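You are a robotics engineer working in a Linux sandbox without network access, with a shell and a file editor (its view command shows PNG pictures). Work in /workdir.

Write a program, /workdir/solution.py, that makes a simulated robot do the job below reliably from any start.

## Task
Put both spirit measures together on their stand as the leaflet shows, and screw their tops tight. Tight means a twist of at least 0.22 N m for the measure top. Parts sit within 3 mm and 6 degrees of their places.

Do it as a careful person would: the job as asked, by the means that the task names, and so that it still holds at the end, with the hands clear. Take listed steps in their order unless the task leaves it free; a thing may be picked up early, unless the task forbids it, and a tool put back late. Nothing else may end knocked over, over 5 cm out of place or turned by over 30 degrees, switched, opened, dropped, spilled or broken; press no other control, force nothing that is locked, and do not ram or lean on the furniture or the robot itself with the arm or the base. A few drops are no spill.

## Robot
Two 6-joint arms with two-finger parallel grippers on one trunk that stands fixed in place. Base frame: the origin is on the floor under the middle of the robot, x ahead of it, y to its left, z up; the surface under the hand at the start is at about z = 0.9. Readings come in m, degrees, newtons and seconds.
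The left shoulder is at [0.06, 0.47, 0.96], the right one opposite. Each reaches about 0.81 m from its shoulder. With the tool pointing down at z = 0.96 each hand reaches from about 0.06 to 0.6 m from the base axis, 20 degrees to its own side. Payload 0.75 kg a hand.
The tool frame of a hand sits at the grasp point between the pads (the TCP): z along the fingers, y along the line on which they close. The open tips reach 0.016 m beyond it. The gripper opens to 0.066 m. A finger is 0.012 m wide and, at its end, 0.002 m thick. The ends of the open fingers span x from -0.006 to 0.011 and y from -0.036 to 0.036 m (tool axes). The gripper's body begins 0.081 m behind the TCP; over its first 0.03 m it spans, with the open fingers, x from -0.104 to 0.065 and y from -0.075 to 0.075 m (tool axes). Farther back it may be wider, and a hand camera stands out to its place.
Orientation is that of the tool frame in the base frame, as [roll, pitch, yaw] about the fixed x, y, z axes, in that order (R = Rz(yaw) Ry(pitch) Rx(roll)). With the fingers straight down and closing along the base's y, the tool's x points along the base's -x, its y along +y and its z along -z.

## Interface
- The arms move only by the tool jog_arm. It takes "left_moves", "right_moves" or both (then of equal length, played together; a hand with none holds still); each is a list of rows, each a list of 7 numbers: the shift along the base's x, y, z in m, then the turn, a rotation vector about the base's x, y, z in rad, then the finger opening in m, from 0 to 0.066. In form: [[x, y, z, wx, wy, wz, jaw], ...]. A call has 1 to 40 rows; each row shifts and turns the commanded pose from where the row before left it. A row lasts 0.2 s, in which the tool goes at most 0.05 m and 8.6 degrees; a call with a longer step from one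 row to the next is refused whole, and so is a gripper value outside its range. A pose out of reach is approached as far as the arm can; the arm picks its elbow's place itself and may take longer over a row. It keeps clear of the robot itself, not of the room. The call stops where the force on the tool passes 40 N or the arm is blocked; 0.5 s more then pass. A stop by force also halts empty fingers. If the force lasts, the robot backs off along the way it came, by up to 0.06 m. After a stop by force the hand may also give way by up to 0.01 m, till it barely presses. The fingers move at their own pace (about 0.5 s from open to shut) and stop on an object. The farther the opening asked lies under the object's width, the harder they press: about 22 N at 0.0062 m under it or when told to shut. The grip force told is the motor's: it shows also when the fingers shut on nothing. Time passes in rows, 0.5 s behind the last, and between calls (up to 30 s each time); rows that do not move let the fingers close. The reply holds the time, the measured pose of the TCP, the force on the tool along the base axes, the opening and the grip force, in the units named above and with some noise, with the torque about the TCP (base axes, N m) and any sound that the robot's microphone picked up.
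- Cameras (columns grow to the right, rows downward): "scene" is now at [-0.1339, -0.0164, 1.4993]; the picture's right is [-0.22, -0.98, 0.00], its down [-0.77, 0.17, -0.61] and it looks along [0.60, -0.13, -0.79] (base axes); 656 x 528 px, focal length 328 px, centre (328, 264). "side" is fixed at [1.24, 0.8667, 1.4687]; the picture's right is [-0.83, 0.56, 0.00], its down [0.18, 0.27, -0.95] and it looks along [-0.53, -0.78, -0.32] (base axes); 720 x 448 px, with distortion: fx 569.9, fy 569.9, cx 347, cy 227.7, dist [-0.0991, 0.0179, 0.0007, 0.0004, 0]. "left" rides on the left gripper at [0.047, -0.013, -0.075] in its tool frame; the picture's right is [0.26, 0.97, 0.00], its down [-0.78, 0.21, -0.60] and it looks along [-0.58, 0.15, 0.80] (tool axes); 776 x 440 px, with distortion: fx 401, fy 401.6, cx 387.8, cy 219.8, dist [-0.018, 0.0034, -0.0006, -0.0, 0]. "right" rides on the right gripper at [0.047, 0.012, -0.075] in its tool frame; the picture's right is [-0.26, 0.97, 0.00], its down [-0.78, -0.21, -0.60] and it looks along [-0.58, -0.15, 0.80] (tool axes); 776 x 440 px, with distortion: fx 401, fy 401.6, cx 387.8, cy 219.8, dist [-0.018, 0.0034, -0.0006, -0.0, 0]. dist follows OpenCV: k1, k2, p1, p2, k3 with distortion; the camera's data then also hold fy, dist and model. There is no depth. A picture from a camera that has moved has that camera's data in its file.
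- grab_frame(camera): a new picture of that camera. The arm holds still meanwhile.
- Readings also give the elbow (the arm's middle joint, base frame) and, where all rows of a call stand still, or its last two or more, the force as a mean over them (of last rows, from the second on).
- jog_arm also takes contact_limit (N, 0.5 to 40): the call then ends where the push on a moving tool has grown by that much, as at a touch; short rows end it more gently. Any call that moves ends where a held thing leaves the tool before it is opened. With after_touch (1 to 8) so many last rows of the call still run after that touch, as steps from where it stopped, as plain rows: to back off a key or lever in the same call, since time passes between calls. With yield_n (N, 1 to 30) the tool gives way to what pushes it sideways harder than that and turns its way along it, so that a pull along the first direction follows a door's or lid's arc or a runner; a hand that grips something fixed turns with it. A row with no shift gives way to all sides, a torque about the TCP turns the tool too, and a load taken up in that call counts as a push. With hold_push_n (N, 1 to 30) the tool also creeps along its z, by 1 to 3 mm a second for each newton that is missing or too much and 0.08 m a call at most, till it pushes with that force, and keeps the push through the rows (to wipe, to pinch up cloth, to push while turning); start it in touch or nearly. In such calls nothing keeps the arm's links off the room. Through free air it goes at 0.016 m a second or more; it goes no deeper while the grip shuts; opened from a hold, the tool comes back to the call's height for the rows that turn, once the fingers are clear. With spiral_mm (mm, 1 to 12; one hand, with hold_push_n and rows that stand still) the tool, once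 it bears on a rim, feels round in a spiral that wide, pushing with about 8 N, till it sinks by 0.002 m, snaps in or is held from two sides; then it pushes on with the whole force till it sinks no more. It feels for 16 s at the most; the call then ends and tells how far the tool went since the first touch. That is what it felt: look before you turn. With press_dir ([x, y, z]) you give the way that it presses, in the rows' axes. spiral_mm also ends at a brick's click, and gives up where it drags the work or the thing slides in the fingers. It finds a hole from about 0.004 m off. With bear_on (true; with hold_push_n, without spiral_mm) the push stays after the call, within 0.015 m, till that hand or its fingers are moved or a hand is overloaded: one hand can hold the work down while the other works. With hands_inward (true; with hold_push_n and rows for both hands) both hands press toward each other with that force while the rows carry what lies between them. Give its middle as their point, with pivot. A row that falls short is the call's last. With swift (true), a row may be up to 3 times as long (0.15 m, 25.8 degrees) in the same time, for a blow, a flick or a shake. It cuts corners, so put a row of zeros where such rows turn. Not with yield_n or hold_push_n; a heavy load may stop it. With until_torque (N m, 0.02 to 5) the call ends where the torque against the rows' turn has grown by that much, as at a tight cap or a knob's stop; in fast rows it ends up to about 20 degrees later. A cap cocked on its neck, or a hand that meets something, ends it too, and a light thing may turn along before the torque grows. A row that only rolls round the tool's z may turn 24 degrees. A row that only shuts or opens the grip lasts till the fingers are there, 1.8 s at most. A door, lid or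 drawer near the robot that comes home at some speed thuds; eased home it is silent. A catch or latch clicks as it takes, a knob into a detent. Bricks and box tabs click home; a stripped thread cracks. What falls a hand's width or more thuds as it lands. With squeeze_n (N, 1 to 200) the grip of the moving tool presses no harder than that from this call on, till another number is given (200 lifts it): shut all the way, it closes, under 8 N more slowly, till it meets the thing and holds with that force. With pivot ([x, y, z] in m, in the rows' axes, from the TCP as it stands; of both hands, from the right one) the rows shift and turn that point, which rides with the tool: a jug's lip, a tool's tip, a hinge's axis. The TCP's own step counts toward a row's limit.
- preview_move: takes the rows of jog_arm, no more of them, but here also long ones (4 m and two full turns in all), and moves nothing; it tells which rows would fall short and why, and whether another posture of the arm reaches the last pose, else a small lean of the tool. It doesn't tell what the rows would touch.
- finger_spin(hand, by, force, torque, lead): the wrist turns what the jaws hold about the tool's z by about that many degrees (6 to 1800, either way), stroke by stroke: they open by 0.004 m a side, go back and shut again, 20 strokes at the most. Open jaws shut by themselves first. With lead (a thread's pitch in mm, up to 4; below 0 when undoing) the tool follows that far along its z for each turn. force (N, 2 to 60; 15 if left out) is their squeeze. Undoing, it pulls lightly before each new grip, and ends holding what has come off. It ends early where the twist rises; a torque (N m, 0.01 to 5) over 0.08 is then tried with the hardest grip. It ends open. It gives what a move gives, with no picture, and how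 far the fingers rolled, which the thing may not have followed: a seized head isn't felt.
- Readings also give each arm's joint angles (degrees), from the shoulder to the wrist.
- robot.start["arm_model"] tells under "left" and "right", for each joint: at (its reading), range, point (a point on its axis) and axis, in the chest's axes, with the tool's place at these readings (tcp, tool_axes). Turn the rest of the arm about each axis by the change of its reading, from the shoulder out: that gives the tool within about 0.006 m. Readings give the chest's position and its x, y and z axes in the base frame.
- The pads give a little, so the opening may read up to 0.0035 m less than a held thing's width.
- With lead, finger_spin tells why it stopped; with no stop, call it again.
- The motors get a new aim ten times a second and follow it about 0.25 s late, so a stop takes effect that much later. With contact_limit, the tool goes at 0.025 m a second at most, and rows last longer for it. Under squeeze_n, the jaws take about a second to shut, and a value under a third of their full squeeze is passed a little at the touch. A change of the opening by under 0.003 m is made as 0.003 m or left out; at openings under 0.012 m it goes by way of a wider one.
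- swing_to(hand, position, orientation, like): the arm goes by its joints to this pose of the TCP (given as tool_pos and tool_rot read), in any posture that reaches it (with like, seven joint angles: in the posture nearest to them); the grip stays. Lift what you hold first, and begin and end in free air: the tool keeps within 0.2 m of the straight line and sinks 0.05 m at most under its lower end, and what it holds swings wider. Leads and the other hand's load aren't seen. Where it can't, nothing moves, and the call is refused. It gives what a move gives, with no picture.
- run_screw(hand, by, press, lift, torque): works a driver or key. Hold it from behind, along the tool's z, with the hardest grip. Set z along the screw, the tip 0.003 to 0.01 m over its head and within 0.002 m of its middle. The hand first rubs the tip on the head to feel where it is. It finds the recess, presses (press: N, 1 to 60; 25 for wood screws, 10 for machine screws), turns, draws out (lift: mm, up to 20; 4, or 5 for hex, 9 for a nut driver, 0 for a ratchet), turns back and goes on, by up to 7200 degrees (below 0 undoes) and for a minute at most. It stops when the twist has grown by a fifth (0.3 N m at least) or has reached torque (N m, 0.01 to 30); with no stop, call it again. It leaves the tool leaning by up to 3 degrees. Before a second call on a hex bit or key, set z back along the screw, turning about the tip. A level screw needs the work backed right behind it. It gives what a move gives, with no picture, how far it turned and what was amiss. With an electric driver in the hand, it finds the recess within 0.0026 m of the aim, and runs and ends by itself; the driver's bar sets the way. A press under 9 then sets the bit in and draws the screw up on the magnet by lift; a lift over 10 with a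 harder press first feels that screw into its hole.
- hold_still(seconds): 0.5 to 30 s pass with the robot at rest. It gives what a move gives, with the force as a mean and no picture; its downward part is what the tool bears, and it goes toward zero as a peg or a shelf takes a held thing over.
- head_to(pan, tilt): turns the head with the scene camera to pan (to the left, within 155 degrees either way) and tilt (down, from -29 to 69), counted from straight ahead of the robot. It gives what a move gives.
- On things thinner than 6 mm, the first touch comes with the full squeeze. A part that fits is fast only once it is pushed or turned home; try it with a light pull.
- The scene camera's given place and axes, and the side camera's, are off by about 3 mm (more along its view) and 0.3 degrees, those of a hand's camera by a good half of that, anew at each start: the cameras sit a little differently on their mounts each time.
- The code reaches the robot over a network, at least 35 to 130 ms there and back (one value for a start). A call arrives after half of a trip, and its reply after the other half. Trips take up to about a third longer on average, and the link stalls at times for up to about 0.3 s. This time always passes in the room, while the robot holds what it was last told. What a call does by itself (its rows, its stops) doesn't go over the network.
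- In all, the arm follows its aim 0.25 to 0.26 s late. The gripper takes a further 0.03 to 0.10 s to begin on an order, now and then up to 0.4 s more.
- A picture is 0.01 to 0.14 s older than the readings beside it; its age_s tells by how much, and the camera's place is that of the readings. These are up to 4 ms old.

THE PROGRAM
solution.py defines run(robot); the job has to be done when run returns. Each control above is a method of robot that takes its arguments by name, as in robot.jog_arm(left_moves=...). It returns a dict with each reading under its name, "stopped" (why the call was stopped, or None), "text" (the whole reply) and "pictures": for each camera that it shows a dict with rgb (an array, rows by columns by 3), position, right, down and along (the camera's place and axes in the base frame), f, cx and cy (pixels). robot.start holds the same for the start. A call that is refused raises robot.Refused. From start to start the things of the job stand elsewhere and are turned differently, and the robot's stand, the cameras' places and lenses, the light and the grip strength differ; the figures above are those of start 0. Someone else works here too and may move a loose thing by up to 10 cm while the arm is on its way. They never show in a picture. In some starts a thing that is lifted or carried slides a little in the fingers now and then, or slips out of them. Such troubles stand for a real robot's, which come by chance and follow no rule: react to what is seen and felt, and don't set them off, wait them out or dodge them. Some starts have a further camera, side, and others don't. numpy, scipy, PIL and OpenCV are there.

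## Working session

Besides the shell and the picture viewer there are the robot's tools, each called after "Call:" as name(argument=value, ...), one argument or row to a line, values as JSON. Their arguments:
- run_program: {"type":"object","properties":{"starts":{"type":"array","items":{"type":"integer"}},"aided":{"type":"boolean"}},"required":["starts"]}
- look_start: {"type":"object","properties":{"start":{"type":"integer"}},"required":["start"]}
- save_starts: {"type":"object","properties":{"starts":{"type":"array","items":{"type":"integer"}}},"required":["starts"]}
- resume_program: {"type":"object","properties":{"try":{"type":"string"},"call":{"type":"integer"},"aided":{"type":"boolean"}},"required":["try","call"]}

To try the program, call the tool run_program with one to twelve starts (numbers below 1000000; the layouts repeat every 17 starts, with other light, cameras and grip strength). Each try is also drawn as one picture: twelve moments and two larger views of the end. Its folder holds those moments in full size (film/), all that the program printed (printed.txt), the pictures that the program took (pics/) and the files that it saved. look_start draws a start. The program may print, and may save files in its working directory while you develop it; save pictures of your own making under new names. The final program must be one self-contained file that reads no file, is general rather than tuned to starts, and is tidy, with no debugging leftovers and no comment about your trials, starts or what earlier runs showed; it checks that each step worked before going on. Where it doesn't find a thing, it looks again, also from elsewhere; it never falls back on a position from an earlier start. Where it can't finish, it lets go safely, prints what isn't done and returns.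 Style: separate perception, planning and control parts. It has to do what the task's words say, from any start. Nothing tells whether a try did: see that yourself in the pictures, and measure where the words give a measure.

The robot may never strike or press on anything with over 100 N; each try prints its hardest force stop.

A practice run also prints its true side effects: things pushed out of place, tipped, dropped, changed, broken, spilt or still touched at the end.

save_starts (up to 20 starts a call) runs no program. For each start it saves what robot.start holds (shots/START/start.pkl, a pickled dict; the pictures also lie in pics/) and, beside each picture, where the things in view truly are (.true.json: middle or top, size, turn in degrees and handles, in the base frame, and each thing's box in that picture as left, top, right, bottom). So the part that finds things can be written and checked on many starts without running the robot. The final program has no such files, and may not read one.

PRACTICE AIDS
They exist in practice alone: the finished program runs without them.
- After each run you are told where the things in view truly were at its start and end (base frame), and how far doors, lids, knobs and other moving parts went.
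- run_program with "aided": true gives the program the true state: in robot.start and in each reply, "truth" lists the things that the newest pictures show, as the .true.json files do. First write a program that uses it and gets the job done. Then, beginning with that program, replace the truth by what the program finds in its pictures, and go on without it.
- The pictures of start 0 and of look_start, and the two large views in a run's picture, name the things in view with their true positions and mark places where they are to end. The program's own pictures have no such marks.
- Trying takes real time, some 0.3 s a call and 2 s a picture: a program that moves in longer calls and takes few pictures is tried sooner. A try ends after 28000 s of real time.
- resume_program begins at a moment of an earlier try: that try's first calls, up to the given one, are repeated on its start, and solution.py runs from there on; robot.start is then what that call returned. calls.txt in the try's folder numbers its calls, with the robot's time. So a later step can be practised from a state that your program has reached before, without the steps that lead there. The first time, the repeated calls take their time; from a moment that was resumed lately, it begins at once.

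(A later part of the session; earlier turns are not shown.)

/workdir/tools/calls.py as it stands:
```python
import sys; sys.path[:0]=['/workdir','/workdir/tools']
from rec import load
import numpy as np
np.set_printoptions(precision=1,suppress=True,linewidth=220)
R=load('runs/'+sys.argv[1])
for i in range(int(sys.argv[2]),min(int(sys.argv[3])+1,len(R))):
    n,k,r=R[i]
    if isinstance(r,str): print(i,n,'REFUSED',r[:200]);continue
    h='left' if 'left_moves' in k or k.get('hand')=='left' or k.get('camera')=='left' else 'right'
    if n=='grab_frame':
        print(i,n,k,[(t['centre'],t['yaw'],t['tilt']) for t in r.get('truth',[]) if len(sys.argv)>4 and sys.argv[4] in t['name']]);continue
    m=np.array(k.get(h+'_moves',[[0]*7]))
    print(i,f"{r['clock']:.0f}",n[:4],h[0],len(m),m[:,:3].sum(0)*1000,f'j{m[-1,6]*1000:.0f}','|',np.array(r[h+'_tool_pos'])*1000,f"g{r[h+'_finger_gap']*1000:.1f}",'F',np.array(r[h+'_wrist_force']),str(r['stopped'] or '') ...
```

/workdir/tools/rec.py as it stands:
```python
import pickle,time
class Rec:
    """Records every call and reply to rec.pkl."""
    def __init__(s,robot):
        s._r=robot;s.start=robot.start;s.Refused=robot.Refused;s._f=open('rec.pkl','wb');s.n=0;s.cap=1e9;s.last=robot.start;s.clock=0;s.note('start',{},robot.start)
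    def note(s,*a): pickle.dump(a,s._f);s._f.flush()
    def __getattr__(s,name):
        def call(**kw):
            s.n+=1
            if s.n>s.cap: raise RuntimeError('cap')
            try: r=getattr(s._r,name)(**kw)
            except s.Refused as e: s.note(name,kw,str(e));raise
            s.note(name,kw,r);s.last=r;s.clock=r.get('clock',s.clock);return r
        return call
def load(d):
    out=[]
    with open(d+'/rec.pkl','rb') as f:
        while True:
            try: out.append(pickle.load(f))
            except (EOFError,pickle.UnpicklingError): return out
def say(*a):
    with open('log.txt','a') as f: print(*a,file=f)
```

```bash
cd /workdir && cat tools/harness.py && cat tools/mock.py && cat src/f_arm.py && grep -n "def outline" -A28 src/*.py
```

```text
"""Dev only: logging, overlays and checkpoints round the real program."""
import pickle,os,time,functools,traceback
import numpy as np,cv2,lib
from lib import *
from rec import Rec,say
np.set_printoptions(precision=1,suppress=True,linewidth=200)
def consts():
    C={('K',k.name):k for k in PARTS+[STAND,CUP]}|{('R',r.name):r for r in RODS}
    for k in PARTS:
        for i,r in enumerate(rests_of(k)): C['rest',k.name,i]=r
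    return C
def save(obj,robot,name):
    ids={id(v):k for k,v in consts().items()};ids[id(robot)]=('robot',)
    class P(pickle.Pickler):
        def persistent_id(s,o): return ids.get(id(o))
    with open(name+'.ck','wb') as f: P(f).dump(obj)
def restore(path,robot):
    C=consts()
    class U(pickle.Unpickler):
        def persistent_load(s,k): return robot if k==('robot',) else C[k]
    j=U(open(path,'rb')).load()
    if hasattr(j,'bench'): j.bench.__dict__.setdefault('cups',[Thing(CUP,p,UPRIGHT) for p in pickle.load(open(os.path.dirname(path)+'/cups.pkl','rb'))] if os.path.exists(os.path.dirname(path)+'/cups.pkl') and not os.environ.get('NOCUPS') else [])
    return j
def overlay(view,items,name=None,crop=None,zoom=1):
    im=cv2.resize(np.ascontiguousarray(view.picture.rgb[...,::-1]),None,fx=zoom,fy=zoom,interpolation=cv2.INTER_CUBIC)
    for shape,frame,col in items:
        p,n,s=view.outline(shape,frame,4.0)
        for u in view.project(apply(frame,p)): cv2.circle(im,tuple(int(v) for v in (u+.5)*zoom),0 if zoom<2 else 1,col,-1)
    if crop: im=im[crop[1]*zoom:crop[3]*zoom,crop[0]*zoom:crop[2]*zoom]
    if name: cv2.imwrite(name,im,[cv2.IMWRITE_JPEG_QUALITY,92])
    return im
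G={};U=np.r_[[MM]*3,[DEG]*3]
def hook(cls,name,before=None,after=None):
    f=getattr(cls,name)
    @functools.wraps(f)
    def g(*a,**k):
        c=before(*a,**k) if before else None
        try: r=f(*a,**k)
        except (Setback,Stuck) as e:
            if not hasattr(e,'told'): e.told=1;log('!!',type(e).__name__,name,str(e)[:160])
            raise
        if after: after(r,c,*a,**k)
        return r
    setattr(cls,name,g)
def log(*a): r=G['robot'];say(f"{r.n:4d} {r.clock:5.0f}",*a)
def shot(v,items,tag): overlay(v,items,f"o{G['robot'].n:04d}_{tag}.jpg")
def truth(kind,p,rad=.05):
    return [(t['centre'],t['yaw'],t['tilt']) for t in G['robot'].last.get('truth',[]) if t['name']==kind.name and length(np.array(t['centre'][:2])-p[:2])<rad]
def instrument():
    GREEN=(0,255,0);loc=lib.locate
    def locate(*a,**k): f=loc(*a,**k);G.setdefault('fits',[]).append(f);G['fits']=G['fits'][-4:];return f
    lib.locate=locate
    def ck(j,tag):
        if not j.loaded_arm(): save(j,G['robot'],f"c{G['robot'].n:04d}")
        log('==',tag)
    hook(Job,'mount',lambda j,k,r:k in j.bench.stacks[r] or ck(j,f'{k.name} {r.name}'))
    hook(Job,'bring_stand',lambda j:j.planner.within_reach(j.main,j.bench.stand.place,.003) or ck(j,'bring'))
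    hook(Job,'survey',after=lambda r,c,j:log('survey',len(j.bench.loose),j.bench.stand.place*(1000,1000,1/DEG),f'cpu {time.process_time():.0f}'))
    hook(Bench,'note_cups',after=lambda r,c,b,*a:log('  cups',[t.place[:2]*1000 for t in b.cups]))
    hook(Bench,'discover',lambda b,*a:len(b.loose),lambda r,c,b,v,*a:log('  discover',len(v),[t.kind.name for t in b.loose[c:]] if len(b.loose)-c<4 else len(b.loose)-c,'doubt',[(t.kind.name,t.place[:2]*1000) for t in r[:3]]))
    hook(Job,'search',lambda j,k,*a:log('?? search',k.name),lambda r,c,j,k,*a:log('   found after',len(r),[(t.place*(1000,1000,1/DEG),t.rest[2,2:].round(3).tolist()) for t in j.bench.of_kind(k)]))
    hook(Job,'pick_up',lambda j,p:log('pick',p.thing.kind.name,p.hand,p.thing.place[:2]*1000,stance_of(p.hand,p.frame@p.grasp)[3:]/DEG),lambda r,c,j,p:None)
    hook(Job,'set_down',after=lambda r,c,j,*a,**k:log('  down',j.bench.loose[-1].place[:2]*1000))
    hook(Job,'drag',lambda j,r,h,w,s:log('drag',h,r.name,s*1000) or j.bench.stand.place.copy(),lambda r,c,j,*a:log('  dragged',(j.bench.stand.place-c)*(1000,1000,1/DEG)))
    hook(Bench,'review',after=lambda r,c,b,v,p:r and (log('!! review: moved near',p[:2]*1000),shot(v,[(t.kind.shape,b.seen_from(v,t.frame),GREEN) for t in b.loose],'review')))
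    hook(Arm,'accept',lambda a,r,restart=False:r.get('stopped') and not restart and 'torque grew' not in r['stopped'] and log('!! stop',r['stopped'][:100]))
    hook(Job,'put_on',lambda j,a,r:save(j,G['robot'],f"c{G['robot'].n:04d}p") if a.load[0] in (TOP,RING,CORK) else None)
    for n in ('advance','finish','look_at_load','shift_stand'): hook(Job,n)
    hook(Job,'straighten',lambda j,h,t:log('!! straighten',h,stance_of(h,t)[3:]/DEG))
    hook(Bench,'sight_bar',after=lambda r,c,b,v,rod:log('  bar',rod.name,None if r is None else round(wrap(heading(r),np.pi)/DEG,1)))
    hook(Job,'tamp',lambda j,r,f:log('!! tamp'))
    hook(Job,'close_on',after=lambda r,c,j,a,k,t:r or log('!! close missed'))
    hook(Job,'draw_back',lambda j:log('  draw back'))
    def off(j,a):
        p=apply(inverse(j.bench.stand.frame),a.part[:3,3]);p[0]-=np.sign(p[0])*.052;return p/MM
    hook(Job,'pass_rim',lambda j,a,rim,d:off(j,a),lambda r,c,j,a,rim,d:log('  rim',f'{rim/MM:.0f}',c-(0,0,rim/MM),'->',off(j,a)-(0,0,rim/MM)))
    hook(Job,'let_go',lambda j,a,r:log('  let go',off(j,a) if length(off(j,a)[:2])<20 else f'z {j.height_of(a)/MM:.1f}',f'gap {a.gap/MM:.1f}') if a.load else 0)
    def told(r,c,a,*x,**k):
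        t=[l for l in a.reply['text'].split('\n') if not l.startswith(('left_','right_','chest','head','clock','right joints','left joints','stopped'))]
        log('  ~',f"{a.reply['clock']-c[0]:.0f}s dz {(a.tool[2,3]-c[1])/MM:.1f}",str(a.reply['stopped'])[:110],t)
    def topst(j,a,rod,tag): log('  '+tag,(a.tool[:3,3]-apply(j.bench.stand.frame,rod.at(rod.seats[TOP])))/MM,f'q6 {a.joints[5]/DEG:.0f} gap {a.gap/MM:.1f} tw {a.twist:.2f}')
    hook(Job,'grip_top',lambda j,a,rod,y:G.update(top=(j,a,rod)),lambda r,c,j,a,rod,y:topst(j,a,rod,'grip'))
    hook(Arm,'roll',after=lambda r,c,a,ang,*x,**k:topst(*G['top'],f' roll {ang/DEG:.0f} {"STOP"*r}'))
    hook(Arm,'reach',lambda *a:G['robot'].n,lambda r,c,a,t,p,*x:log('  reach',G['robot'].n-c,(apply(a.tool,p)-apply(t,p))/MM))
    for n in ('press',): hook(Arm,n,lambda a,*x,**k:(a.reply['clock'],a.tool[2,3]),told)
    def conf(r,c,b,v,t):
        L=lookalikes(t.kind);F=G['fits'][-1-len(L):];f=F[0];m=f.support/t.kind.contrast;log('  see',f'{m:.2f}',*[f'({o.support/k.contrast:.2f})' for o,k in zip(F[1:],L)],((b.rig.camera(v)@f.frame)[:3,3]-c[:3,3])/MM,'' if r else truth(t.kind,t.place,.15));shot(v,[(t.kind.shape,f.frame,GREEN)],'see')
    hook(Bench,'confirm',lambda b,v,t:t.frame,conf)
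    def held(r,c,b,v,k,h):
        if r is None: log('  held NONE');shot(v,[],'held');return
        log('  held',*[f'{f.support:.2f}' for f in G['fits'][-2:]],difference(np.eye(4),inverse(h)@r)/U,f'gap {v.opening/MM:.1f}');shot(v,[(k.shape if v.opening>.8*k.width else k.gripped,inverse(b.rig.camera_on_hand(v.hand))@r,GREEN)],'held')
    hook(Bench,'sight_held',after=held)
    def st(r,c,b,v,s,sp): log('  stand',f'{s/MM:.0f}mm sup {r.support:.2f} share {r.share:.2f} off {b.rods_moved(v,r)/MM:.1f}',f'yaw {wrap(heading(b.rig.camera(v)@r.frame)-b.stand.place[2])/DEG:.1f}');shot(v,[(b.assembly(),r.frame,(0,0,255))],'stand')
    hook(Bench,'fit_stand',after=st)
    def mo(r,c,b,v,k,rod,*a,**kw):
        log('  seat',f'{r[0]:.2f}',difference(np.eye(4),r[1])/U,truth(k,apply(b.stand.frame,rod.at(0)),.03));shot(b.behind_stand(v),[(k.shape,b.seen_from(v,b.stand.frame@pose(rod.at(rod.seats[k])))@r[1],GREEN)],'seat')
    hook(Bench,'sight_mounted',after=mo)
def main(robot,checkpoint=None,body=None,cap=None):
    robot=G['robot']=Rec(robot);instrument()
    if checkpoint:
        job=restore('/workdir/runs/'+checkpoint+'.ck',robot);job.__dict__.setdefault('put_over',None);job.__dict__.setdefault('tamped',False);job.__dict__.setdefault('crooked',set());job.__dict__.setdefault('vain_searches',0);robot.n=int(os.path.basename(checkpoint)[1:5])
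        Job.__init__=lambda j,r:j.__dict__.update(job.__dict__);Job.survey=lambda j:None
    if body: Job.work=body
    robot.cap=robot.n+(cap or (150 if checkpoint else 1300))
    try: lib.run(robot)
    except Exception: say(traceback.format_exc());print('CRASH')
    log('end',f'cpu {time.process_time():.0f}')
"""mock.py CK [seed p]: runs the whole Job on an ideal robot with faked perception (with failures of chance p), to catch crashes."""
import sys,os,pickle; sys.path[:0]=['/workdir','/workdir/tools']
os.environ['OMP_NUM_THREADS']=os.environ['OPENBLAS_NUM_THREADS']='1'
import harness,lib; from lib import *
ck=sys.argv[1];seed=int(sys.argv[2]) if len(sys.argv)>2 else 0;p=float(sys.argv[3]) if len(sys.argv)>3 else 0
rng=np.random.default_rng(seed);bad=lambda k=1:rng.random()<p*k
start=pickle.load(open('/workdir/runs/'+ck.split('/')[0]+'/rec.pkl','rb'))[2]
W={'width':.013,'turned':0};lost=[]
class Mock:
    class Refused(Exception): pass
    def __init__(s): s.start=start;s.t=0;s.pose=None
    def reply(s,**k):
        r={'clock':s.t,'stopped':None,'text':'','pictures':{}}
        for h in HANDS: r[h+'_tool_pos']=s.pose[h][:3,3];r[h+'_tool_rot']=Rotation.from_matrix(s.pose[h][:3,:3]).as_euler('xyz',degrees=True);r[h+'_finger_gap']=s.gap[h]
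        for h in HANDS: r[h+'_torque']=np.array([0,0,0.03+max(W['turned']-1090,0)*.016*(s.gap[h]<.05)])
        return r|k
    def jog_arm(s,**k):
        for h in HANDS:
            rows=k.get(h+'_moves',[]);assert len(rows)<=40
            for r in rows:
                r=np.array(r);assert length(r[:3])<=.05 and length(r[3:6])<=8.6*DEG and 0<=r[6]<=.066,r
                s.pose[h]=nudged(s.pose[h],r[:6]);s.t+=.2
                if 'until_torque' in k:
                    W['turned']-=r[5]/DEG
                    if W['turned']>1098 and k['until_torque']<.2: return s.reply(stopped='the torque grew')
                s.gap[h]=r[6] or (W['width'] if s.gap[h] and not bad(.02) else 0)
        s.t+=.6
        return s.reply(stopped='mock stop' if bad(.1) else None)
    def grab_frame(s,camera): return s.reply(pictures={camera:start['pictures'][camera]})
    def head_to(s,**k): return s.reply()
    def hold_still(s,**k): return s.reply()
    def finger_spin(s,hand,by,**k):
        assert 6<=by<=1800;by=min(by,1120-W['turned']);W['turned']+=by;s.pose[hand]=s.pose[hand]@pose(rotation=turn(2,by*DEG));s.gap[hand]=.052;s.t+=15
        return s.reply(stopped='rose to the torque' if W['turned']>=1119 else None)|{'fingers rolled':by}
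m=Mock()
def init(j):
    if m.pose is None: m.pose={h:a.command.copy() for h,a in j.arms.items()};m.gap={h:.066 for h in HANDS}
    for a in j.arms.values(): a.reply=m.reply();a.slack*=0
Arm.PLAY=Arm.PLAY*0;lib.sag_of=lambda q:0*q
def pk(j,pick):
    W['width']=pick.thing.kind.width*pick.thing.kind.squash-.001;W['thing']=pick.thing
    if pick.thing.kind is TOP: W['turned']=0
harness.hook(Job,'pick_up',pk);harness.hook(Job,'drag',lambda *a:W.update(width=.012));harness.hook(Job,'work',init)
fit=Fit(pose((0,0,.1)),np.zeros((6,7)),1,1);harness.G['fits']=[fit]*4;harness.overlay=lambda *a,**k:0;harness.save=lambda *a:0
def confirm(b,v,t):
    if bad(): b.loose.remove(t);return False
    return True
def discover(b,views,low,high,needed=.8):
    t=W.get('thing')
    if t and b.missing(t.kind) and not t.rod and not bad(4): b.loose.append(t)
    elif t and b.missing(t.kind) and t.rod: b.loose.append(Thing(t.kind,np.r_[b.bare[rng.integers(len(b.bare))],0],UPRIGHT))
    return [Thing(t.kind,t.place+(.02,0,0),UPRIGHT)] if t and b.missing(t.kind) else []
Bench.confirm=confirm;Bench.discover=discover;Bench.review=lambda *a:bad();Bench.sight_held=lambda b,v,k,h:nudged(h,rng.normal(size=6)*[.001,.0002,.001,.005,.02,.01])
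Bench.stand_in_place=lambda *a:not bad();Bench.track_stand=lambda *a:not bad();Bench.find_stand=lambda *a:True;Bench.stand_seen_by=lambda *a:not bad()
Bench.sight_mounted=lambda b,v,k,r:(np.float64(.3 if bad(2) else 1),pose((0,0,.01 if bad(3) else 0)))
Bench.covers=lambda b,v,pts:length(pts-pts[:1])<.1 if len(pts) else np.zeros(0,bool)
Bench.sight_bar=lambda b,v,r:None if bad() else pose(rotation=turn(2,rng.normal()*(.25 if bad(5) or os.environ.get('BARS') else .01)))
if os.environ.get('WILD'):
    dr=Bench.dragged
    def dragged(b,rod,shift): dr(b,rod,shift);b.stand.place=b.stand.place+rng.normal(size=3)*(.004,.004,.09)
    Bench.dragged=dragged
    def confirm(b,v,t):
        if t.rod or rng.random()>.04: return True
        b.loose.remove(t);pts=Planner(b).obstacles()[:,:2]
        ok=b.bare[(length(b.bare-t.place[:2])<.1)&(length(b.bare-t.place[:2])>.03)&(cKDTree(pts).query(b.bare)[0]>t.kind.radius+.01)]
        if len(ok) and not t.on_rails: t.place=np.r_[ok[rng.integers(len(ok))],t.place[2]]
        return False
    Bench.confirm=confirm
d=f'/tmp/mock{seed}';os.makedirs(d,exist_ok=True);os.chdir(d);open('log.txt','w')
harness.Rec.note=lambda *a:0
harness.main(m,ck,cap=3000);print(ck,seed,m.t.__round__(),'s',sum('!!' in l for l in open('log.txt')),'setbacks',sum('  down' in l for l in open('log.txt')),'ferries')
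# ======================================================================================
# Control
# ======================================================================================

class Setback(Exception):
    """Something did not go as planned; it is worth another try."""


class Bump(Setback):
    """A move was stopped."""


class Stuck(Exception):
    """The job cannot be finished."""


def sag_of(joints):
    """By how much the command leads the soft joints to hold the arm up."""
    upper, lower = np.sin(joints[1]), np.sin(joints[1] + joints[2])
    return -np.array([0, 0.016 * upper + 0.012 * lower, 0.006 * lower, 0, 0, 0])


class Arm:
    """Moves one arm through true poses, making up for the sag and the friction of its joints."""

    PLAY = np.array([3.0, 15.0, 6.0, 2.0, 3.0, 2.0]) * 1e-3    # command needed to start a joint

    def __init__(self, robot, rig, hand):
        self.robot, self.rig, self.hand = robot, rig, hand
        self.reply = self.command = self.slack = self.parked = None
        self.opening = FULL_OPENING
        self.load = ()          # the kind of the part in the fingers, and its frame in the tool's axes
        self.accept(robot.start, restart=True)

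    @property
    def joints(self):
        return inverse_kinematics(SHOULDER[self.hand], told_pose(self.reply, self.hand))

    @property
    def tool(self):
        return self.rig.true_tool(self.hand, self.joints)

    @property
    def part(self):
        """The frame of the part that it holds."""
        return self.tool @ self.load[1]

    @property
    def gap(self):
        return self.reply[self.hand + "_finger_gap"]

    @property
    def twist(self):
        """The torque with which the wrist rolls clockwise."""
        return -self.tool[:3, 2] @ self.reply[self.hand + "_torque"]

    @property
    def lead(self):
        """By how much the command is ahead of the hand."""
        return difference(told_pose(self.reply, self.hand), self.command)

    def accept(self, reply, restart=False):
        """Takes in a reply; after a stop the robot holds the pose that it has reached."""
        self.reply, self.parked = reply, False
        if restart or reply["stopped"]:
            self.command = forward_kinematics(SHOULDER[self.hand], self.joints + sag_of(self.joints))
            self.slack = np.zeros(6)

    def jog(self, rows, **options):
        moves = [[*map(float, row), float(self.opening)] for row in rows]
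        self.accept(self.robot.jog_arm(**{self.hand + "_moves": moves}, **options), "hold_push_n" in options)

    def follow(self, poses, rest=1, **options):
        """Goes through closely spaced poses."""
        shoulder, previous, rows = SHOULDER[self.hand], self.joints, []
        bias = inverse_kinematics(shoulder, self.command) - previous - sag_of(previous) - self.slack
        for joints in self.rig.joints_for(self.hand, np.array(poses)):
            self.slack = np.clip(self.slack + 12 * wrap(joints - previous), -self.PLAY, self.PLAY)
            command = forward_kinematics(shoulder, joints + sag_of(joints) + self.slack + bias)
            step = difference(self.command, command)
            count = int(max(length(step[:3]) / 0.048, length(step[3:]) / (8.4 * DEG))) + 1
            rows += [step / count] * count
            self.command, previous = command, joints
        rows += [np.zeros(6)] * rest
        for first in range(0, len(rows), 40):
            self.jog(rows[first:first + 40], **options)
            if self.reply["stopped"]:
                raise Bump(self.reply["stopped"])

    def move(self, target, pace=0.02, rest=1, **options):
        """Goes along a straight line, by pace in each row."""
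        self.follow(between(self.tool, target, pace)[1:], rest, **options)

    def settle(self, target, point, margin, tries=5):
        """Swings the wrist alone, which sticks least, until a point of the tool is over its place in the target."""
        for _ in range(tries):
            tool = self.tool
            wrist, nose = apply(tool, [(0, 0, -WRIST_TO_TCP), point])
            miss = (apply(target, point) - nose)[:2]
            if length(miss) < margin:
                break
            if length(miss) > 4 * MM:
                self.move(target, rest=2)
                continue
            swing = Rotation.from_rotvec(np.array([-miss[1], miss[0], 0]) / (nose - wrist)[2]).as_matrix()
            self.follow([pose(wrist + swing @ (tool[:3, 3] - wrist), swing @ tool[:3, :3])])

    def reach(self, target, point, margin, leeway=2 * MM):
        """Comes down to a pose in steps, since a long one tends to overshoot."""
        self.move(raised(target, 6 * MM), 0.01, 2)
        self.settle(raised(target, 6 * MM), point, 2 * MM, 2)
        for _ in range(3):
            self.move(target, 0.003, 2)
            self.settle(target, point, margin)
            if abs(self.tool[2, 3] - target[2, 3]) < leeway:
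                break

    def rise_to(self, target, pace=0.012):
        """Goes up to a pose, and again if the soft joints have left it short."""
        for _ in range(3):
            self.move(target, pace)
            if self.tool[2, 3] > target[2, 3] - 5 * MM:
                break

    def ease(self, lead):
        """Takes the command back to a lead that it had before, so that the hand stops pushing."""
        step = lead - self.lead
        self.command = nudged(self.command, step)
        self.jog([step / 3] * 3)

    def set_fingers(self, opening, **options):
        self.opening = min(opening, FULL_OPENING)
        self.jog([np.zeros(6)] * 2, **options)

    def press(self, force, **options):
        """Creeps straight down until it pushes with a force."""
        self.jog([np.zeros(6)] * 2, hold_push_n=force, press_dir=[0, 0, -1], **options)

    def roll(self, angle, pace=8 * DEG, rest=2, **options):
        """Rolls the wrist clockwise by an angle; tells whether a torque has stopped it."""
        angles = np.linspace(0, angle, int(abs(angle) / pace) + 2)[1:]
        try:
            self.follow(self.tool @ pose(np.zeros((len(angles), 3)), turn(2, angles)), rest, **options)
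        except Bump:
            if "the torque grew" not in self.reply["stopped"]:
                raise
        return bool(self.reply["stopped"])

    def look(self):
        view = View(self.robot.grab_frame(camera=self.hand)["pictures"][self.hand], self.hand, self.gap)
        view.blockers.append((blinkers(self.gap), inverse(self.rig.camera_on_hand(self.hand))))
        return view


src/c_vision.py:90:    def outline(self, shape, frame, spacing=3.0):
src/c_vision.py-91-        """The visible edge points of a shape, their normals in the picture, and the share in view."""
src/c_vision.py-92-        eye = inverse(frame)[:3, 3]
src/c_vision.py-93-        step = spacing * max(frame[2, 3], 0.05) / self.focal[0]
src/c_vision.py-94-        points, tangents = map(np.vstack, zip(*(solid.edges(eye, step) for solid in shape)))
src/c_vision.py-95-        front = ~hidden(shape, points, eye)
src/c_vision.py-96-        free = front & self.shows(apply(frame, points))
src/c_vision.py-97-        points, tangents = points[free], tangents[free]
src/c_vision.py-98-        along = self.project(apply(frame, points + 1e-4 * tangents)) - self.project(apply(frame, points))
src/c_vision.py-99-        normals = along[:, ::-1] * (-1, 1) / (length(along)[:, None] + 1e-12)
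src/c_vision.py-100-        return points, normals, free.sum() / max(front.sum(), 1)
src/c_vision.py-101-
src/c_vision.py-102-    def tones_at(self, pixels):
src/c_vision.py-103-        return cv2.remap(self.picture.tones(), pixels.astype(np.float32), None, cv2.INTER_LINEAR,
src/c_vision.py-104-                         borderMode=cv2.BORDER_REPLICATE)
src/c_vision.py-105-
src/c_vision.py-106-    def tints_at(self, points):
src/c_vision.py-107-        return self.picture.tints()[self.at(points)]
src/c_vision.py-108-
src/c_vision.py-109-    def nearest_edges(self, pixels, normals, reach):
src/c_vision.py-110-        """How far along each normal the likeliest edge lies, and how clear it is (0 to 1)."""
src/c_vision.py-111-        offsets = np.arange(-reach - 1, reach + 1.01, 0.5)
src/c_vision.py-112-        line = pixels[:, None] + offsets[:, None] * normals[:, None]
src/c_vision.py-113-        sideways = (normals[:, ::-1] * (1, -1))[:, None]
src/c_vision.py-114-        profile = sum(self.tones_at(line + k * sideways) for k in (-1, 0, 1)) / 3
src/c_vision.py-115-        slope = np.sqrt(((profile[:, 2:] - profile[:, :-2]) ** 2).mean(-1))
src/c_vision.py-116-        before, here, after, offsets = slope[:, :-2], slope[:, 1:-1], slope[:, 2:], offsets[2:-2]
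src/c_vision.py-117-        peak = (here >= before) & (here >= after) & (here > 1.8)
src/c_vision.py-118-        merit = peak * np.sqrt(np.minimum(here, 20)) * np.exp(-0.5 * (offsets / (0.6 * reach)) ** 2)
```

```bash
cd /workdir && python tools/calls.py 045_start190 70 110; ls runs/045_start190 | head -40
```

```text
70 166 jog_ l 6 [ -3.2  -4.1 -10.7] j0 | [553.8 122.5 977.4] g23.1 F [ 1.9 -0.9  2. ] 
71 167 jog_ l 6 [  0.2   0.2 -12. ] j0 | [554.8 121.9 975.2] g23.1 F [-1.5  3.  14.1] 
72 176 jog_ l 2 [0. 0. 0.] j0 | [551.5 125.8 944.3] g23.1 F [-1.   0.5  3.2] stopped in row 2 (left hand): it sank and bears again, or is held from two sides; the commanded pose is now the measured one
73 177 jog_ l 2 [0. 0. 0.] j36 | [550.6 126.5 943.9] g36.3 F [-0.1 -0.5  0.9] 
74 180 jog_ l 9 [ -4.7   0.1 127.5] j36 | [ 550.7  123.1 1053.5] g36.3 F [ 0.   0.6 -3.8] 
75 181 jog_ l 2 [-0.1  3.3  6.5] j36 | [ 549.7  124.9 1061.8] g36.3 F [ 5.3 -2.4 -1.4] 
76 184 jog_ l 10 [-112.2   52.2   35.5] j66 | [ 440.7  176.9 1109.1] g66.0 F [ 5.5 -3.   1.1] 
77 grab_frame {'camera': 'left'} []
78 190 jog_ l 19 [-178.2  285.    26.5] j66 | [ 261.6  464.6 1151.9] g66.0 F [ 3.2 -0.6  3.5] 
79 195 jog_ r 21 [ 144.   294.7 -143.1] j66 | [ 413.7 -181.8 1002. ] g66.0 F [-3.9 -4.5 -0.2] 
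80 grab_frame {'camera': 'right'} []
81 197 jog_ r 6 [ 30.6  23.3 -47.6] j46 | [ 443.9 -157.5  953.6] g46.0 F [-5.  -4.5  0.2] 
82 grab_frame {'camera': 'right'} []
83 199 jog_ r 5 [ -5.8   0.4 -30.8] j46 | [ 441.  -155.3  927.5] g46.0 F [1.5 0.7 3.4] 
84 200 jog_ r 5 [ 2.6 -3.8 -6.6] j46 | [ 442.8 -157.8  921. ] g46.0 F [ 0.3 -0.2  2.7] 
85 201 jog_ r 2 [-2.3  0.6 -0.4] j46 | [ 441.2 -157.   919.1] g46.0 F [-2.  -1.9  0.5] 
86 204 jog_ r 2 [0. 0. 0.] j0 | [ 442.4 -159.1  918.5] g22.9 F [-2.7 -3.6  3.2] 
87 205 jog_ r 4 [ 2.8  1.2 54. ] j0 | [ 442.9 -158.4  949.5] g22.9 F [ 0.1  0.9 -4. ] 
88 grab_frame {'camera': 'right'} []
89 211 jog_ r 24 [  17.2 -254.9  -20.7] j0 | [ 460.8 -411.4  953.2] g22.9 F [-0.2  0.   2.5] 
90 grab_frame {'camera': 'right'} []
91 213 jog_ r 6 [ -3.7  -5.4 -34.4] j0 | [ 456.6 -415.8  920.2] g22.9 F [-2.  -0.1  1.2] 
92 214 jog_ r 4 [-0.   0.1 -3.5] j0 | [ 456.8 -415.9  919.7] g22.9 F [-0.4  0.3 13.5] 
93 215 jog_ r 2 [0. 0. 0.] j36 | [ 457.8 -420.2  920.3] g35.2 F [-5.2 -3.6 12. ] 
94 217 jog_ r 4 [ 2.8  0.4 48.6] j36 | [ 458.2 -417.3  947.6] g35.9 F [ 0.4  0.  -4.7] 
95 218 jog_ r 2 [-0.2 -4.4  5.8] j36 | [ 458.9 -420.9  954.8] g35.9 F [ 2.7  0.7 -2.9] 
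96 224 jog_ r 24 [  8.  302.8  36.1] j66 | [ 467.8 -118.2 1006.6] g66.0 F [-0.1 -0.5  3.3] 
97 grab_frame {'camera': 'right'} []
98 226 jog_ r 7 [ 89.6  28.9 -26.3] j66 | [555.6 -90.2 973.3] g66.0 F [-6.6 -6.4 -1.2] 
99 grab_frame {'camera': 'right'} []
100 228 jog_ r 7 [ -5.8   6.2 -45.9] j66 | [550.9 -83.3 930.6] g66.0 F [-2.2 -1.2  2.1] 
101 230 jog_ r 2 [ 1.3 -3.2 -0. ] j66 | [552.3 -85.4 930.7] g66.0 F [-2.  -1.8  1.2] 
102 231 jog_ r 4 [ 2.8 -2.2 -4.7] j66 | [555.1 -88.4 927.4] g66.0 F [0.6 1.  2.1] 
103 232 jog_ r 2 [-2.1  2.2 -0.9] j66 | [553.6 -87.1 925.9] g66.0 F [-1.9 -1.3  5.8] 
104 233 jog_ r 2 [-0.6  0.8 -0.2] j66 | [553.7 -87.2 925.9] g66.0 F [-3.3 -3.6  8.6] 
105 234 jog_ r 2 [-0.7  0.8 -0.2] j66 | [554.1 -87.4 926.1] g66.0 F [-5.4 -3.7 11. ] 
106 235 jog_ r 2 [-1.5 -0.  -1.1] j66 | [554.  -87.5 926.2] g66.0 F [-4.2 -5.2  9.7] 
107 236 jog_ r 2 [-0.7  0.9 -0.2] j66 | [554.  -87.5 926.3] g66.0 F [ 3.  -0.1 10. ] 
108 238 jog_ r 2 [0. 0. 0.] j0 | [556.2 -90.8 925.9] g42.2 F [ 3.3 -0.8  9.7] 
109 239 jog_ r 4 [ 2.1  0.5 58.8] j0 | [551.2 -84.5 949.7] g42.2 F [-0.3 -0.4 -4.4] 
110 240 jog_ r 3 [ 4.5 -8.8  7.1] j0 | [555.9 -90.  960.6] g42.2 F [ 5.7  6.7 -0.9] 
c0048.ck
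c0077.ck
calls.txt
film
film.png
log.txt
o0050_see.jpg
o0052_see.jpg
o0057_held.jpg
o0059_held.jpg
o0059_stand.jpg
o0077_seat.jpg
o0077_stand.jpg
o0080_see.jpg
o0082_see.jpg
o0088_held.jpg
o0090_held.jpg
o0097_see.jpg
o0099_see.jpg
o0111_held.jpg
o0113_held.jpg
o0120_see.jpg
o0122_see.jpg
o0127_held.jpg
o0129_held.jpg
o0136_see.jpg
o0138_see.jpg
o0144_see.jpg
o0146_see.jpg
o0155_held.jpg
o0157_held.jpg
o0164_see.jpg
o0166_see.jpg
o0172_see.jpg
o0174_see.jpg
o0180_see.jpg
o0182_see.jpg
o0188_see.jpg
o0190_see.jpg
o0196_see.jpg
```

```bash
cd /workdir && sed -n 1,110p runs/045_start190/log.txt | cut -c1-190; grep -n "def opening_for" -A8 src/*.py; grep -h "close missed" -B4 -A5 runs/045_start188/log.txt | cut -c1-160 | head -70
```

```text
  33    64   discover 14 15 doubt [('plunger', array([418.7, -77.6]))]
  33    64   discover 14 [] doubt [('plunger', array([420.6, -78.8]))]
  35    99   discover 1 [] doubt [('plunger', array([420.1, -79. ]))]
  35    99   cups [array([701.2, 448.6]), array([ 697.6, -155.2])]
  35    99 ?? search plunger
  38   113   discover 1 [] doubt []
  40   115   discover 1 [] doubt []
  43   122   discover 1 [] doubt []
  46   127   discover 1 [] doubt []
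  48   130   discover 1 ['plunger'] doubt []
  48   130    found after 5 [(array([521.6, 302.7,   0. ]), [1.0, 0.0]), (array([420.2, -77.4,   0. ]), [1.0, 0.0])]
  48   130 survey 16 [555.8  65.8 277. ] cpu 72
  48   130 == push bar 25 ml
  48   130 pick push bar left [424. 118.] [ 2.8 35. ]
  50   134   see 1.01 (0.41) (0.30) [-2.3  2.  -0. ] 
  52   137   see 0.96 (0.22) (0.31) [-0.2  0.4  0.3] 
  54   141   reach 2 [ 0.7 -0.3 -0.4]
  57   144   held 0.58 0.59 [ 0.5  0.  -0.   0.5 -0.1  1.6] gap 23.1
  59   147   held 0.64 0.62 [-1.2 -0.9 -2.7 -0.7  1.2 -1.1] gap 23.1
  59   147   stand 2mm sup 0.68 share 0.39 off 2.0 yaw -0.4
  67   160   reach 7 [-0.9  1.5 -0.4]
  68   162   rim 126 [-1.6 -0.7  3.6] -> [ 0.1 -0.3 -5.6]
  70   166   reach 2 [ 0.  -0.1 -1. ]
  72   176   ~ 9s dz -31.0 stopped in row 2 (left hand): it sank and bears again, or is held from two sides; the commanded pose is now th ['the left tool went since the first touch: [-0.0038
  72   176   rim 52 [0.1 0.  3. ] -> [ -1.6  -1.8 -30.1]
  72   176   let go [-1.6 -1.8 21.9] gap 23.1
  77   184   stand 2mm sup 0.77 share 0.94 off 1.0 yaw 0.0
  77   184   seat 1.14 [-0.2 -0.4 -0.4  0.7  1.  -0.9] []
  77   184 == bring
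  77   184 pick cork collar right [ 434.8 -167.7] [ 0. 10.]
  80   195   see 1.02 [ 0.1 -0.8 -0.9] 
  82   197   see 0.94 [ 0.2 -0.2 -0.4] 
  85   201   reach 3 [-0.6 -0.  -1.7]
  88   205   held 0.48 0.78 [ 2.  -0.3  1.6  4.3 -3.5  0.7] gap 22.9
  90   211   held 0.73 0.73 [ 0.1 -0.  -0.1 -0.  -0.2  0. ] gap 22.9
  92   214   let go z 2.5 gap 22.9
  95   218   down [ 447.4 -421.8]
  95   218 pick measure top right [ 558.2 -100.9] [-15.1  35. ]
  97   224   see 0.95 (0.52) [-0.1 -0.2  0.1] 
  99   226   see 0.84 (0.41) [ 0.5  0.1 -0.5] 
 107   236   reach 8 [ 0.9 -1.   0.8]
 111   240   held 0.58 0.58 [ 0.2 -0.3  0.9 -0.1  0.4  0. ] gap 42.2
 113   245   held 0.59 0.58 [-0.1 -0.1  0.  -0.2 -0.2 -0. ] gap 42.2
 115   248   let go z 1.4 gap 42.2
 118   252   down [ 592.3 -260.3]
 118   252 pick cork collar right [ 416.  -372.2] [ 0. 10.]
 120   256   see 0.99 [ 0.2  0.1 -0.4] 
 122   259   see 0.94 [0.1 0.1 0. ] 
 124   262   reach 2 [0.2 0.2 0.8]
 127   266   held 0.70 0.72 [ 0.6 -0.3  0.4 -0.7  0.6  0. ] gap 22.7
 129   270   held 0.74 0.75 [ 0.4 -0.1  0.3 -0.6 -3.6 -0.1] gap 22.7
 131   274   let go z 1.3 gap 22.7
 134   277   down [ 539.7 -450.9]
 134   277 pick tall chamber right [ 593.2 -175.5] [ 0. 30.]
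 136   283   see 0.89 (0.71) [-0.6 -1.   0.7] 
 138   285   see 1.19 (0.00) [-0.7 -0.4  1.1] []
 138   285 !! Setback pick_up the part is not where it was
 138   285   draw back
 140   288 ?? search tall chamber
 142   291   discover 1 ['tall chamber'] doubt []
 142   291    found after 1 [(array([ 593.2, -176.1,   -0. ]), [1.0, 0.0])]
 142   291 pick valve body right [ 426.3 -230.1] [ 0. 10.]
 144   295   see 0.95 (0.60) [-0.2 -0.8  0.2] 
 146   297   see 0.90 (0.69) [-0.1 -0.5  0.3] 
 152   305   reach 6 [ 0.7 -0.1  1.8]
 155   309   held 0.70 0.70 [ 0.3 -0.3  0.5 -0.2 -0.  -0. ] gap 31.7
 157   314   held 0.72 0.72 [ 0.1 -0.   0.1 -0.3 -0.6  0. ] gap 31.7
 159   318   let go z 0.9 gap 31.5
 162   321   down [ 590.3 -381.4]
 162   321 pick tall chamber right [ 593.2 -176.1] [ 0. 30.]
 164   325   see 0.89 (0.76) [-0.6 -0.   0.8] 
 166   327   see 1.09 (0.00) [-0.8  0.1  0.7] []
 166   327 !! Setback pick_up the part is not where it was
 166   327   draw back
 168   330 ?? search tall chamber
 170   333   discover 1 ['tall chamber'] doubt []
 170   333    found after 1 [(array([ 593.1, -175.9,   -0. ]), [1.0, 0.0])]
 170   333 pick tall chamber right [ 593.1 -175.9] [15.1 35. ]
 172   337   see 1.04 (0.65) [-0.3 -0.6  0.7] 
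 174   339   see 1.26 (0.00) [-0.9  0.2  0.6] []
 174   339 !! Setback pick_up the part is not where it was
 174   339   draw back
 176   342 ?? search tall chamber
 178   346   discover 1 ['tall chamber'] doubt []
 178   346    found after 1 [(array([ 593.2, -175.8,    0. ]), [1.0, 0.0])]
 178   346 pick tall chamber right [ 593.2 -175.8] [ 0. 30.]
 180   351   see 0.88 (0.76) [-0.6 -0.7  0.3] 
 182   353   see 1.16 (0.00) [-0.7 -0.1  1. ] []
 182   353 !! Setback pick_up the part is not where it was
 182   353   draw back
 184   356 ?? search tall chamber
 186   360   discover 1 ['tall chamber'] doubt []
 186   360    found after 1 [(array([ 593.4, -174.9,   -0. ]), [1.0, 0.0])]
 186   360 pick tall chamber right [ 593.4 -174.9] [ 0. 30.]
 188   364   see 0.86 (0.72) [-0.6 -1.5  0.3] 
 190   367   see 1.16 (0.02) [-0.9 -0.   0.9] []
 190   367 !! Setback pick_up the part is not where it was
 190   367   draw back
 192   370 ?? search tall chamber
 194   373   discover 1 ['tall chamber'] doubt []
 194   373    found after 1 [(array([ 593.6, -175.6,   -0. ]), [1.0, 0.0])]
 194   373 pick tall chamber right [ 593.6 -175.6] [-15.1  30. ]
 196   377   see 0.93 (0.79) [-0.9 -0.7  0.6] 
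 198   379   see 1.09 (0.00) [-1.1 -0.   1. ] []
 198   379 !! Setback pick_up the part is not where it was
 198   379   draw back
 200   383 ?? search tall chamber
 202   386   discover 1 ['tall chamber'] doubt []
 202   386    found after 1 [(array([ 592.9, -176. ,   -0. ]), [1.0, 0.0])]
 202   386 pick tall chamber right [ 592.9 -176. ] [ 0. 30.]
src/e_plan.py:107:def opening_for(kind):
src/e_plan.py-108-    return min(kind.width + 0.022, FULL_OPENING)
src/e_plan.py-109-
src/e_plan.py-110-
src/e_plan.py-111-@dataclass
src/e_plan.py-112-class Pick:
src/e_plan.py-113-    hand: str
src/e_plan.py-114-    thing: Thing
src/e_plan.py-115-    grasp: np.ndarray           # the tool's pose in the thing's frame
 306   643 pick valve body right [ 523.5 -569.4] [-15.  20.]
 308   649   see 0.95 (0.60) [-0.2  0.5  1.3] 
 310   651   see 0.89 (0.49) [-1.   0.9  1.8] 
 313   656   reach 3 [ 0.2  1.  -0.3]
 315   659 !! close missed
 321   665   reach 6 [ 0.6  0.1 -1.3]
 323   669 !! close missed
 323   669 !! Setback pick_up the fingers have missed the part
 323   669   draw back
 325   673 pick valve body right [ 523.9 -569.6] [ 0. 35.]
 327   676   see 0.96 (0.56) [-5.2 -7.   0.4] 
 329   679   see 0.84 (0.34) [-1.8  1.   1.8] 
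 331   683   reach 2 [-0.3  0.4  0.6]
 333   686 !! close missed
 344   698   reach 11 [-0.3  0.4 -1.7]
 346   701 !! close missed
 346   701 !! Setback pick_up the fingers have missed the part
 346   701   draw back
 348   705 pick valve body right [ 519.2 -576.6] [-15.1  30. ]
 350   708   see 0.92 (0.58) [ 1.6 -0.1  1.3] 
 352   711   see 0.89 (0.38) [0.6 0.  2. ] 
 354   714   reach 2 [0.4 1.1 0.8]
 356   717 !! close missed
 358   720   reach 2 [-0.3  0.1  0.4]
 361   724   held 0.76 0.76 [ 2.3 -0.2  3.  -0.   1.   0. ] gap 31.1
 363   732   held 0.74 0.75 [ 0.1  0.   0.   0.  -0.4 -0. ] gap 31.2
 363   732   stand 2mm sup 0.72 share 0.52 off 1.3 yaw 0.3
 369   744   reach 5 [-0.   0.4 -0.4]
```

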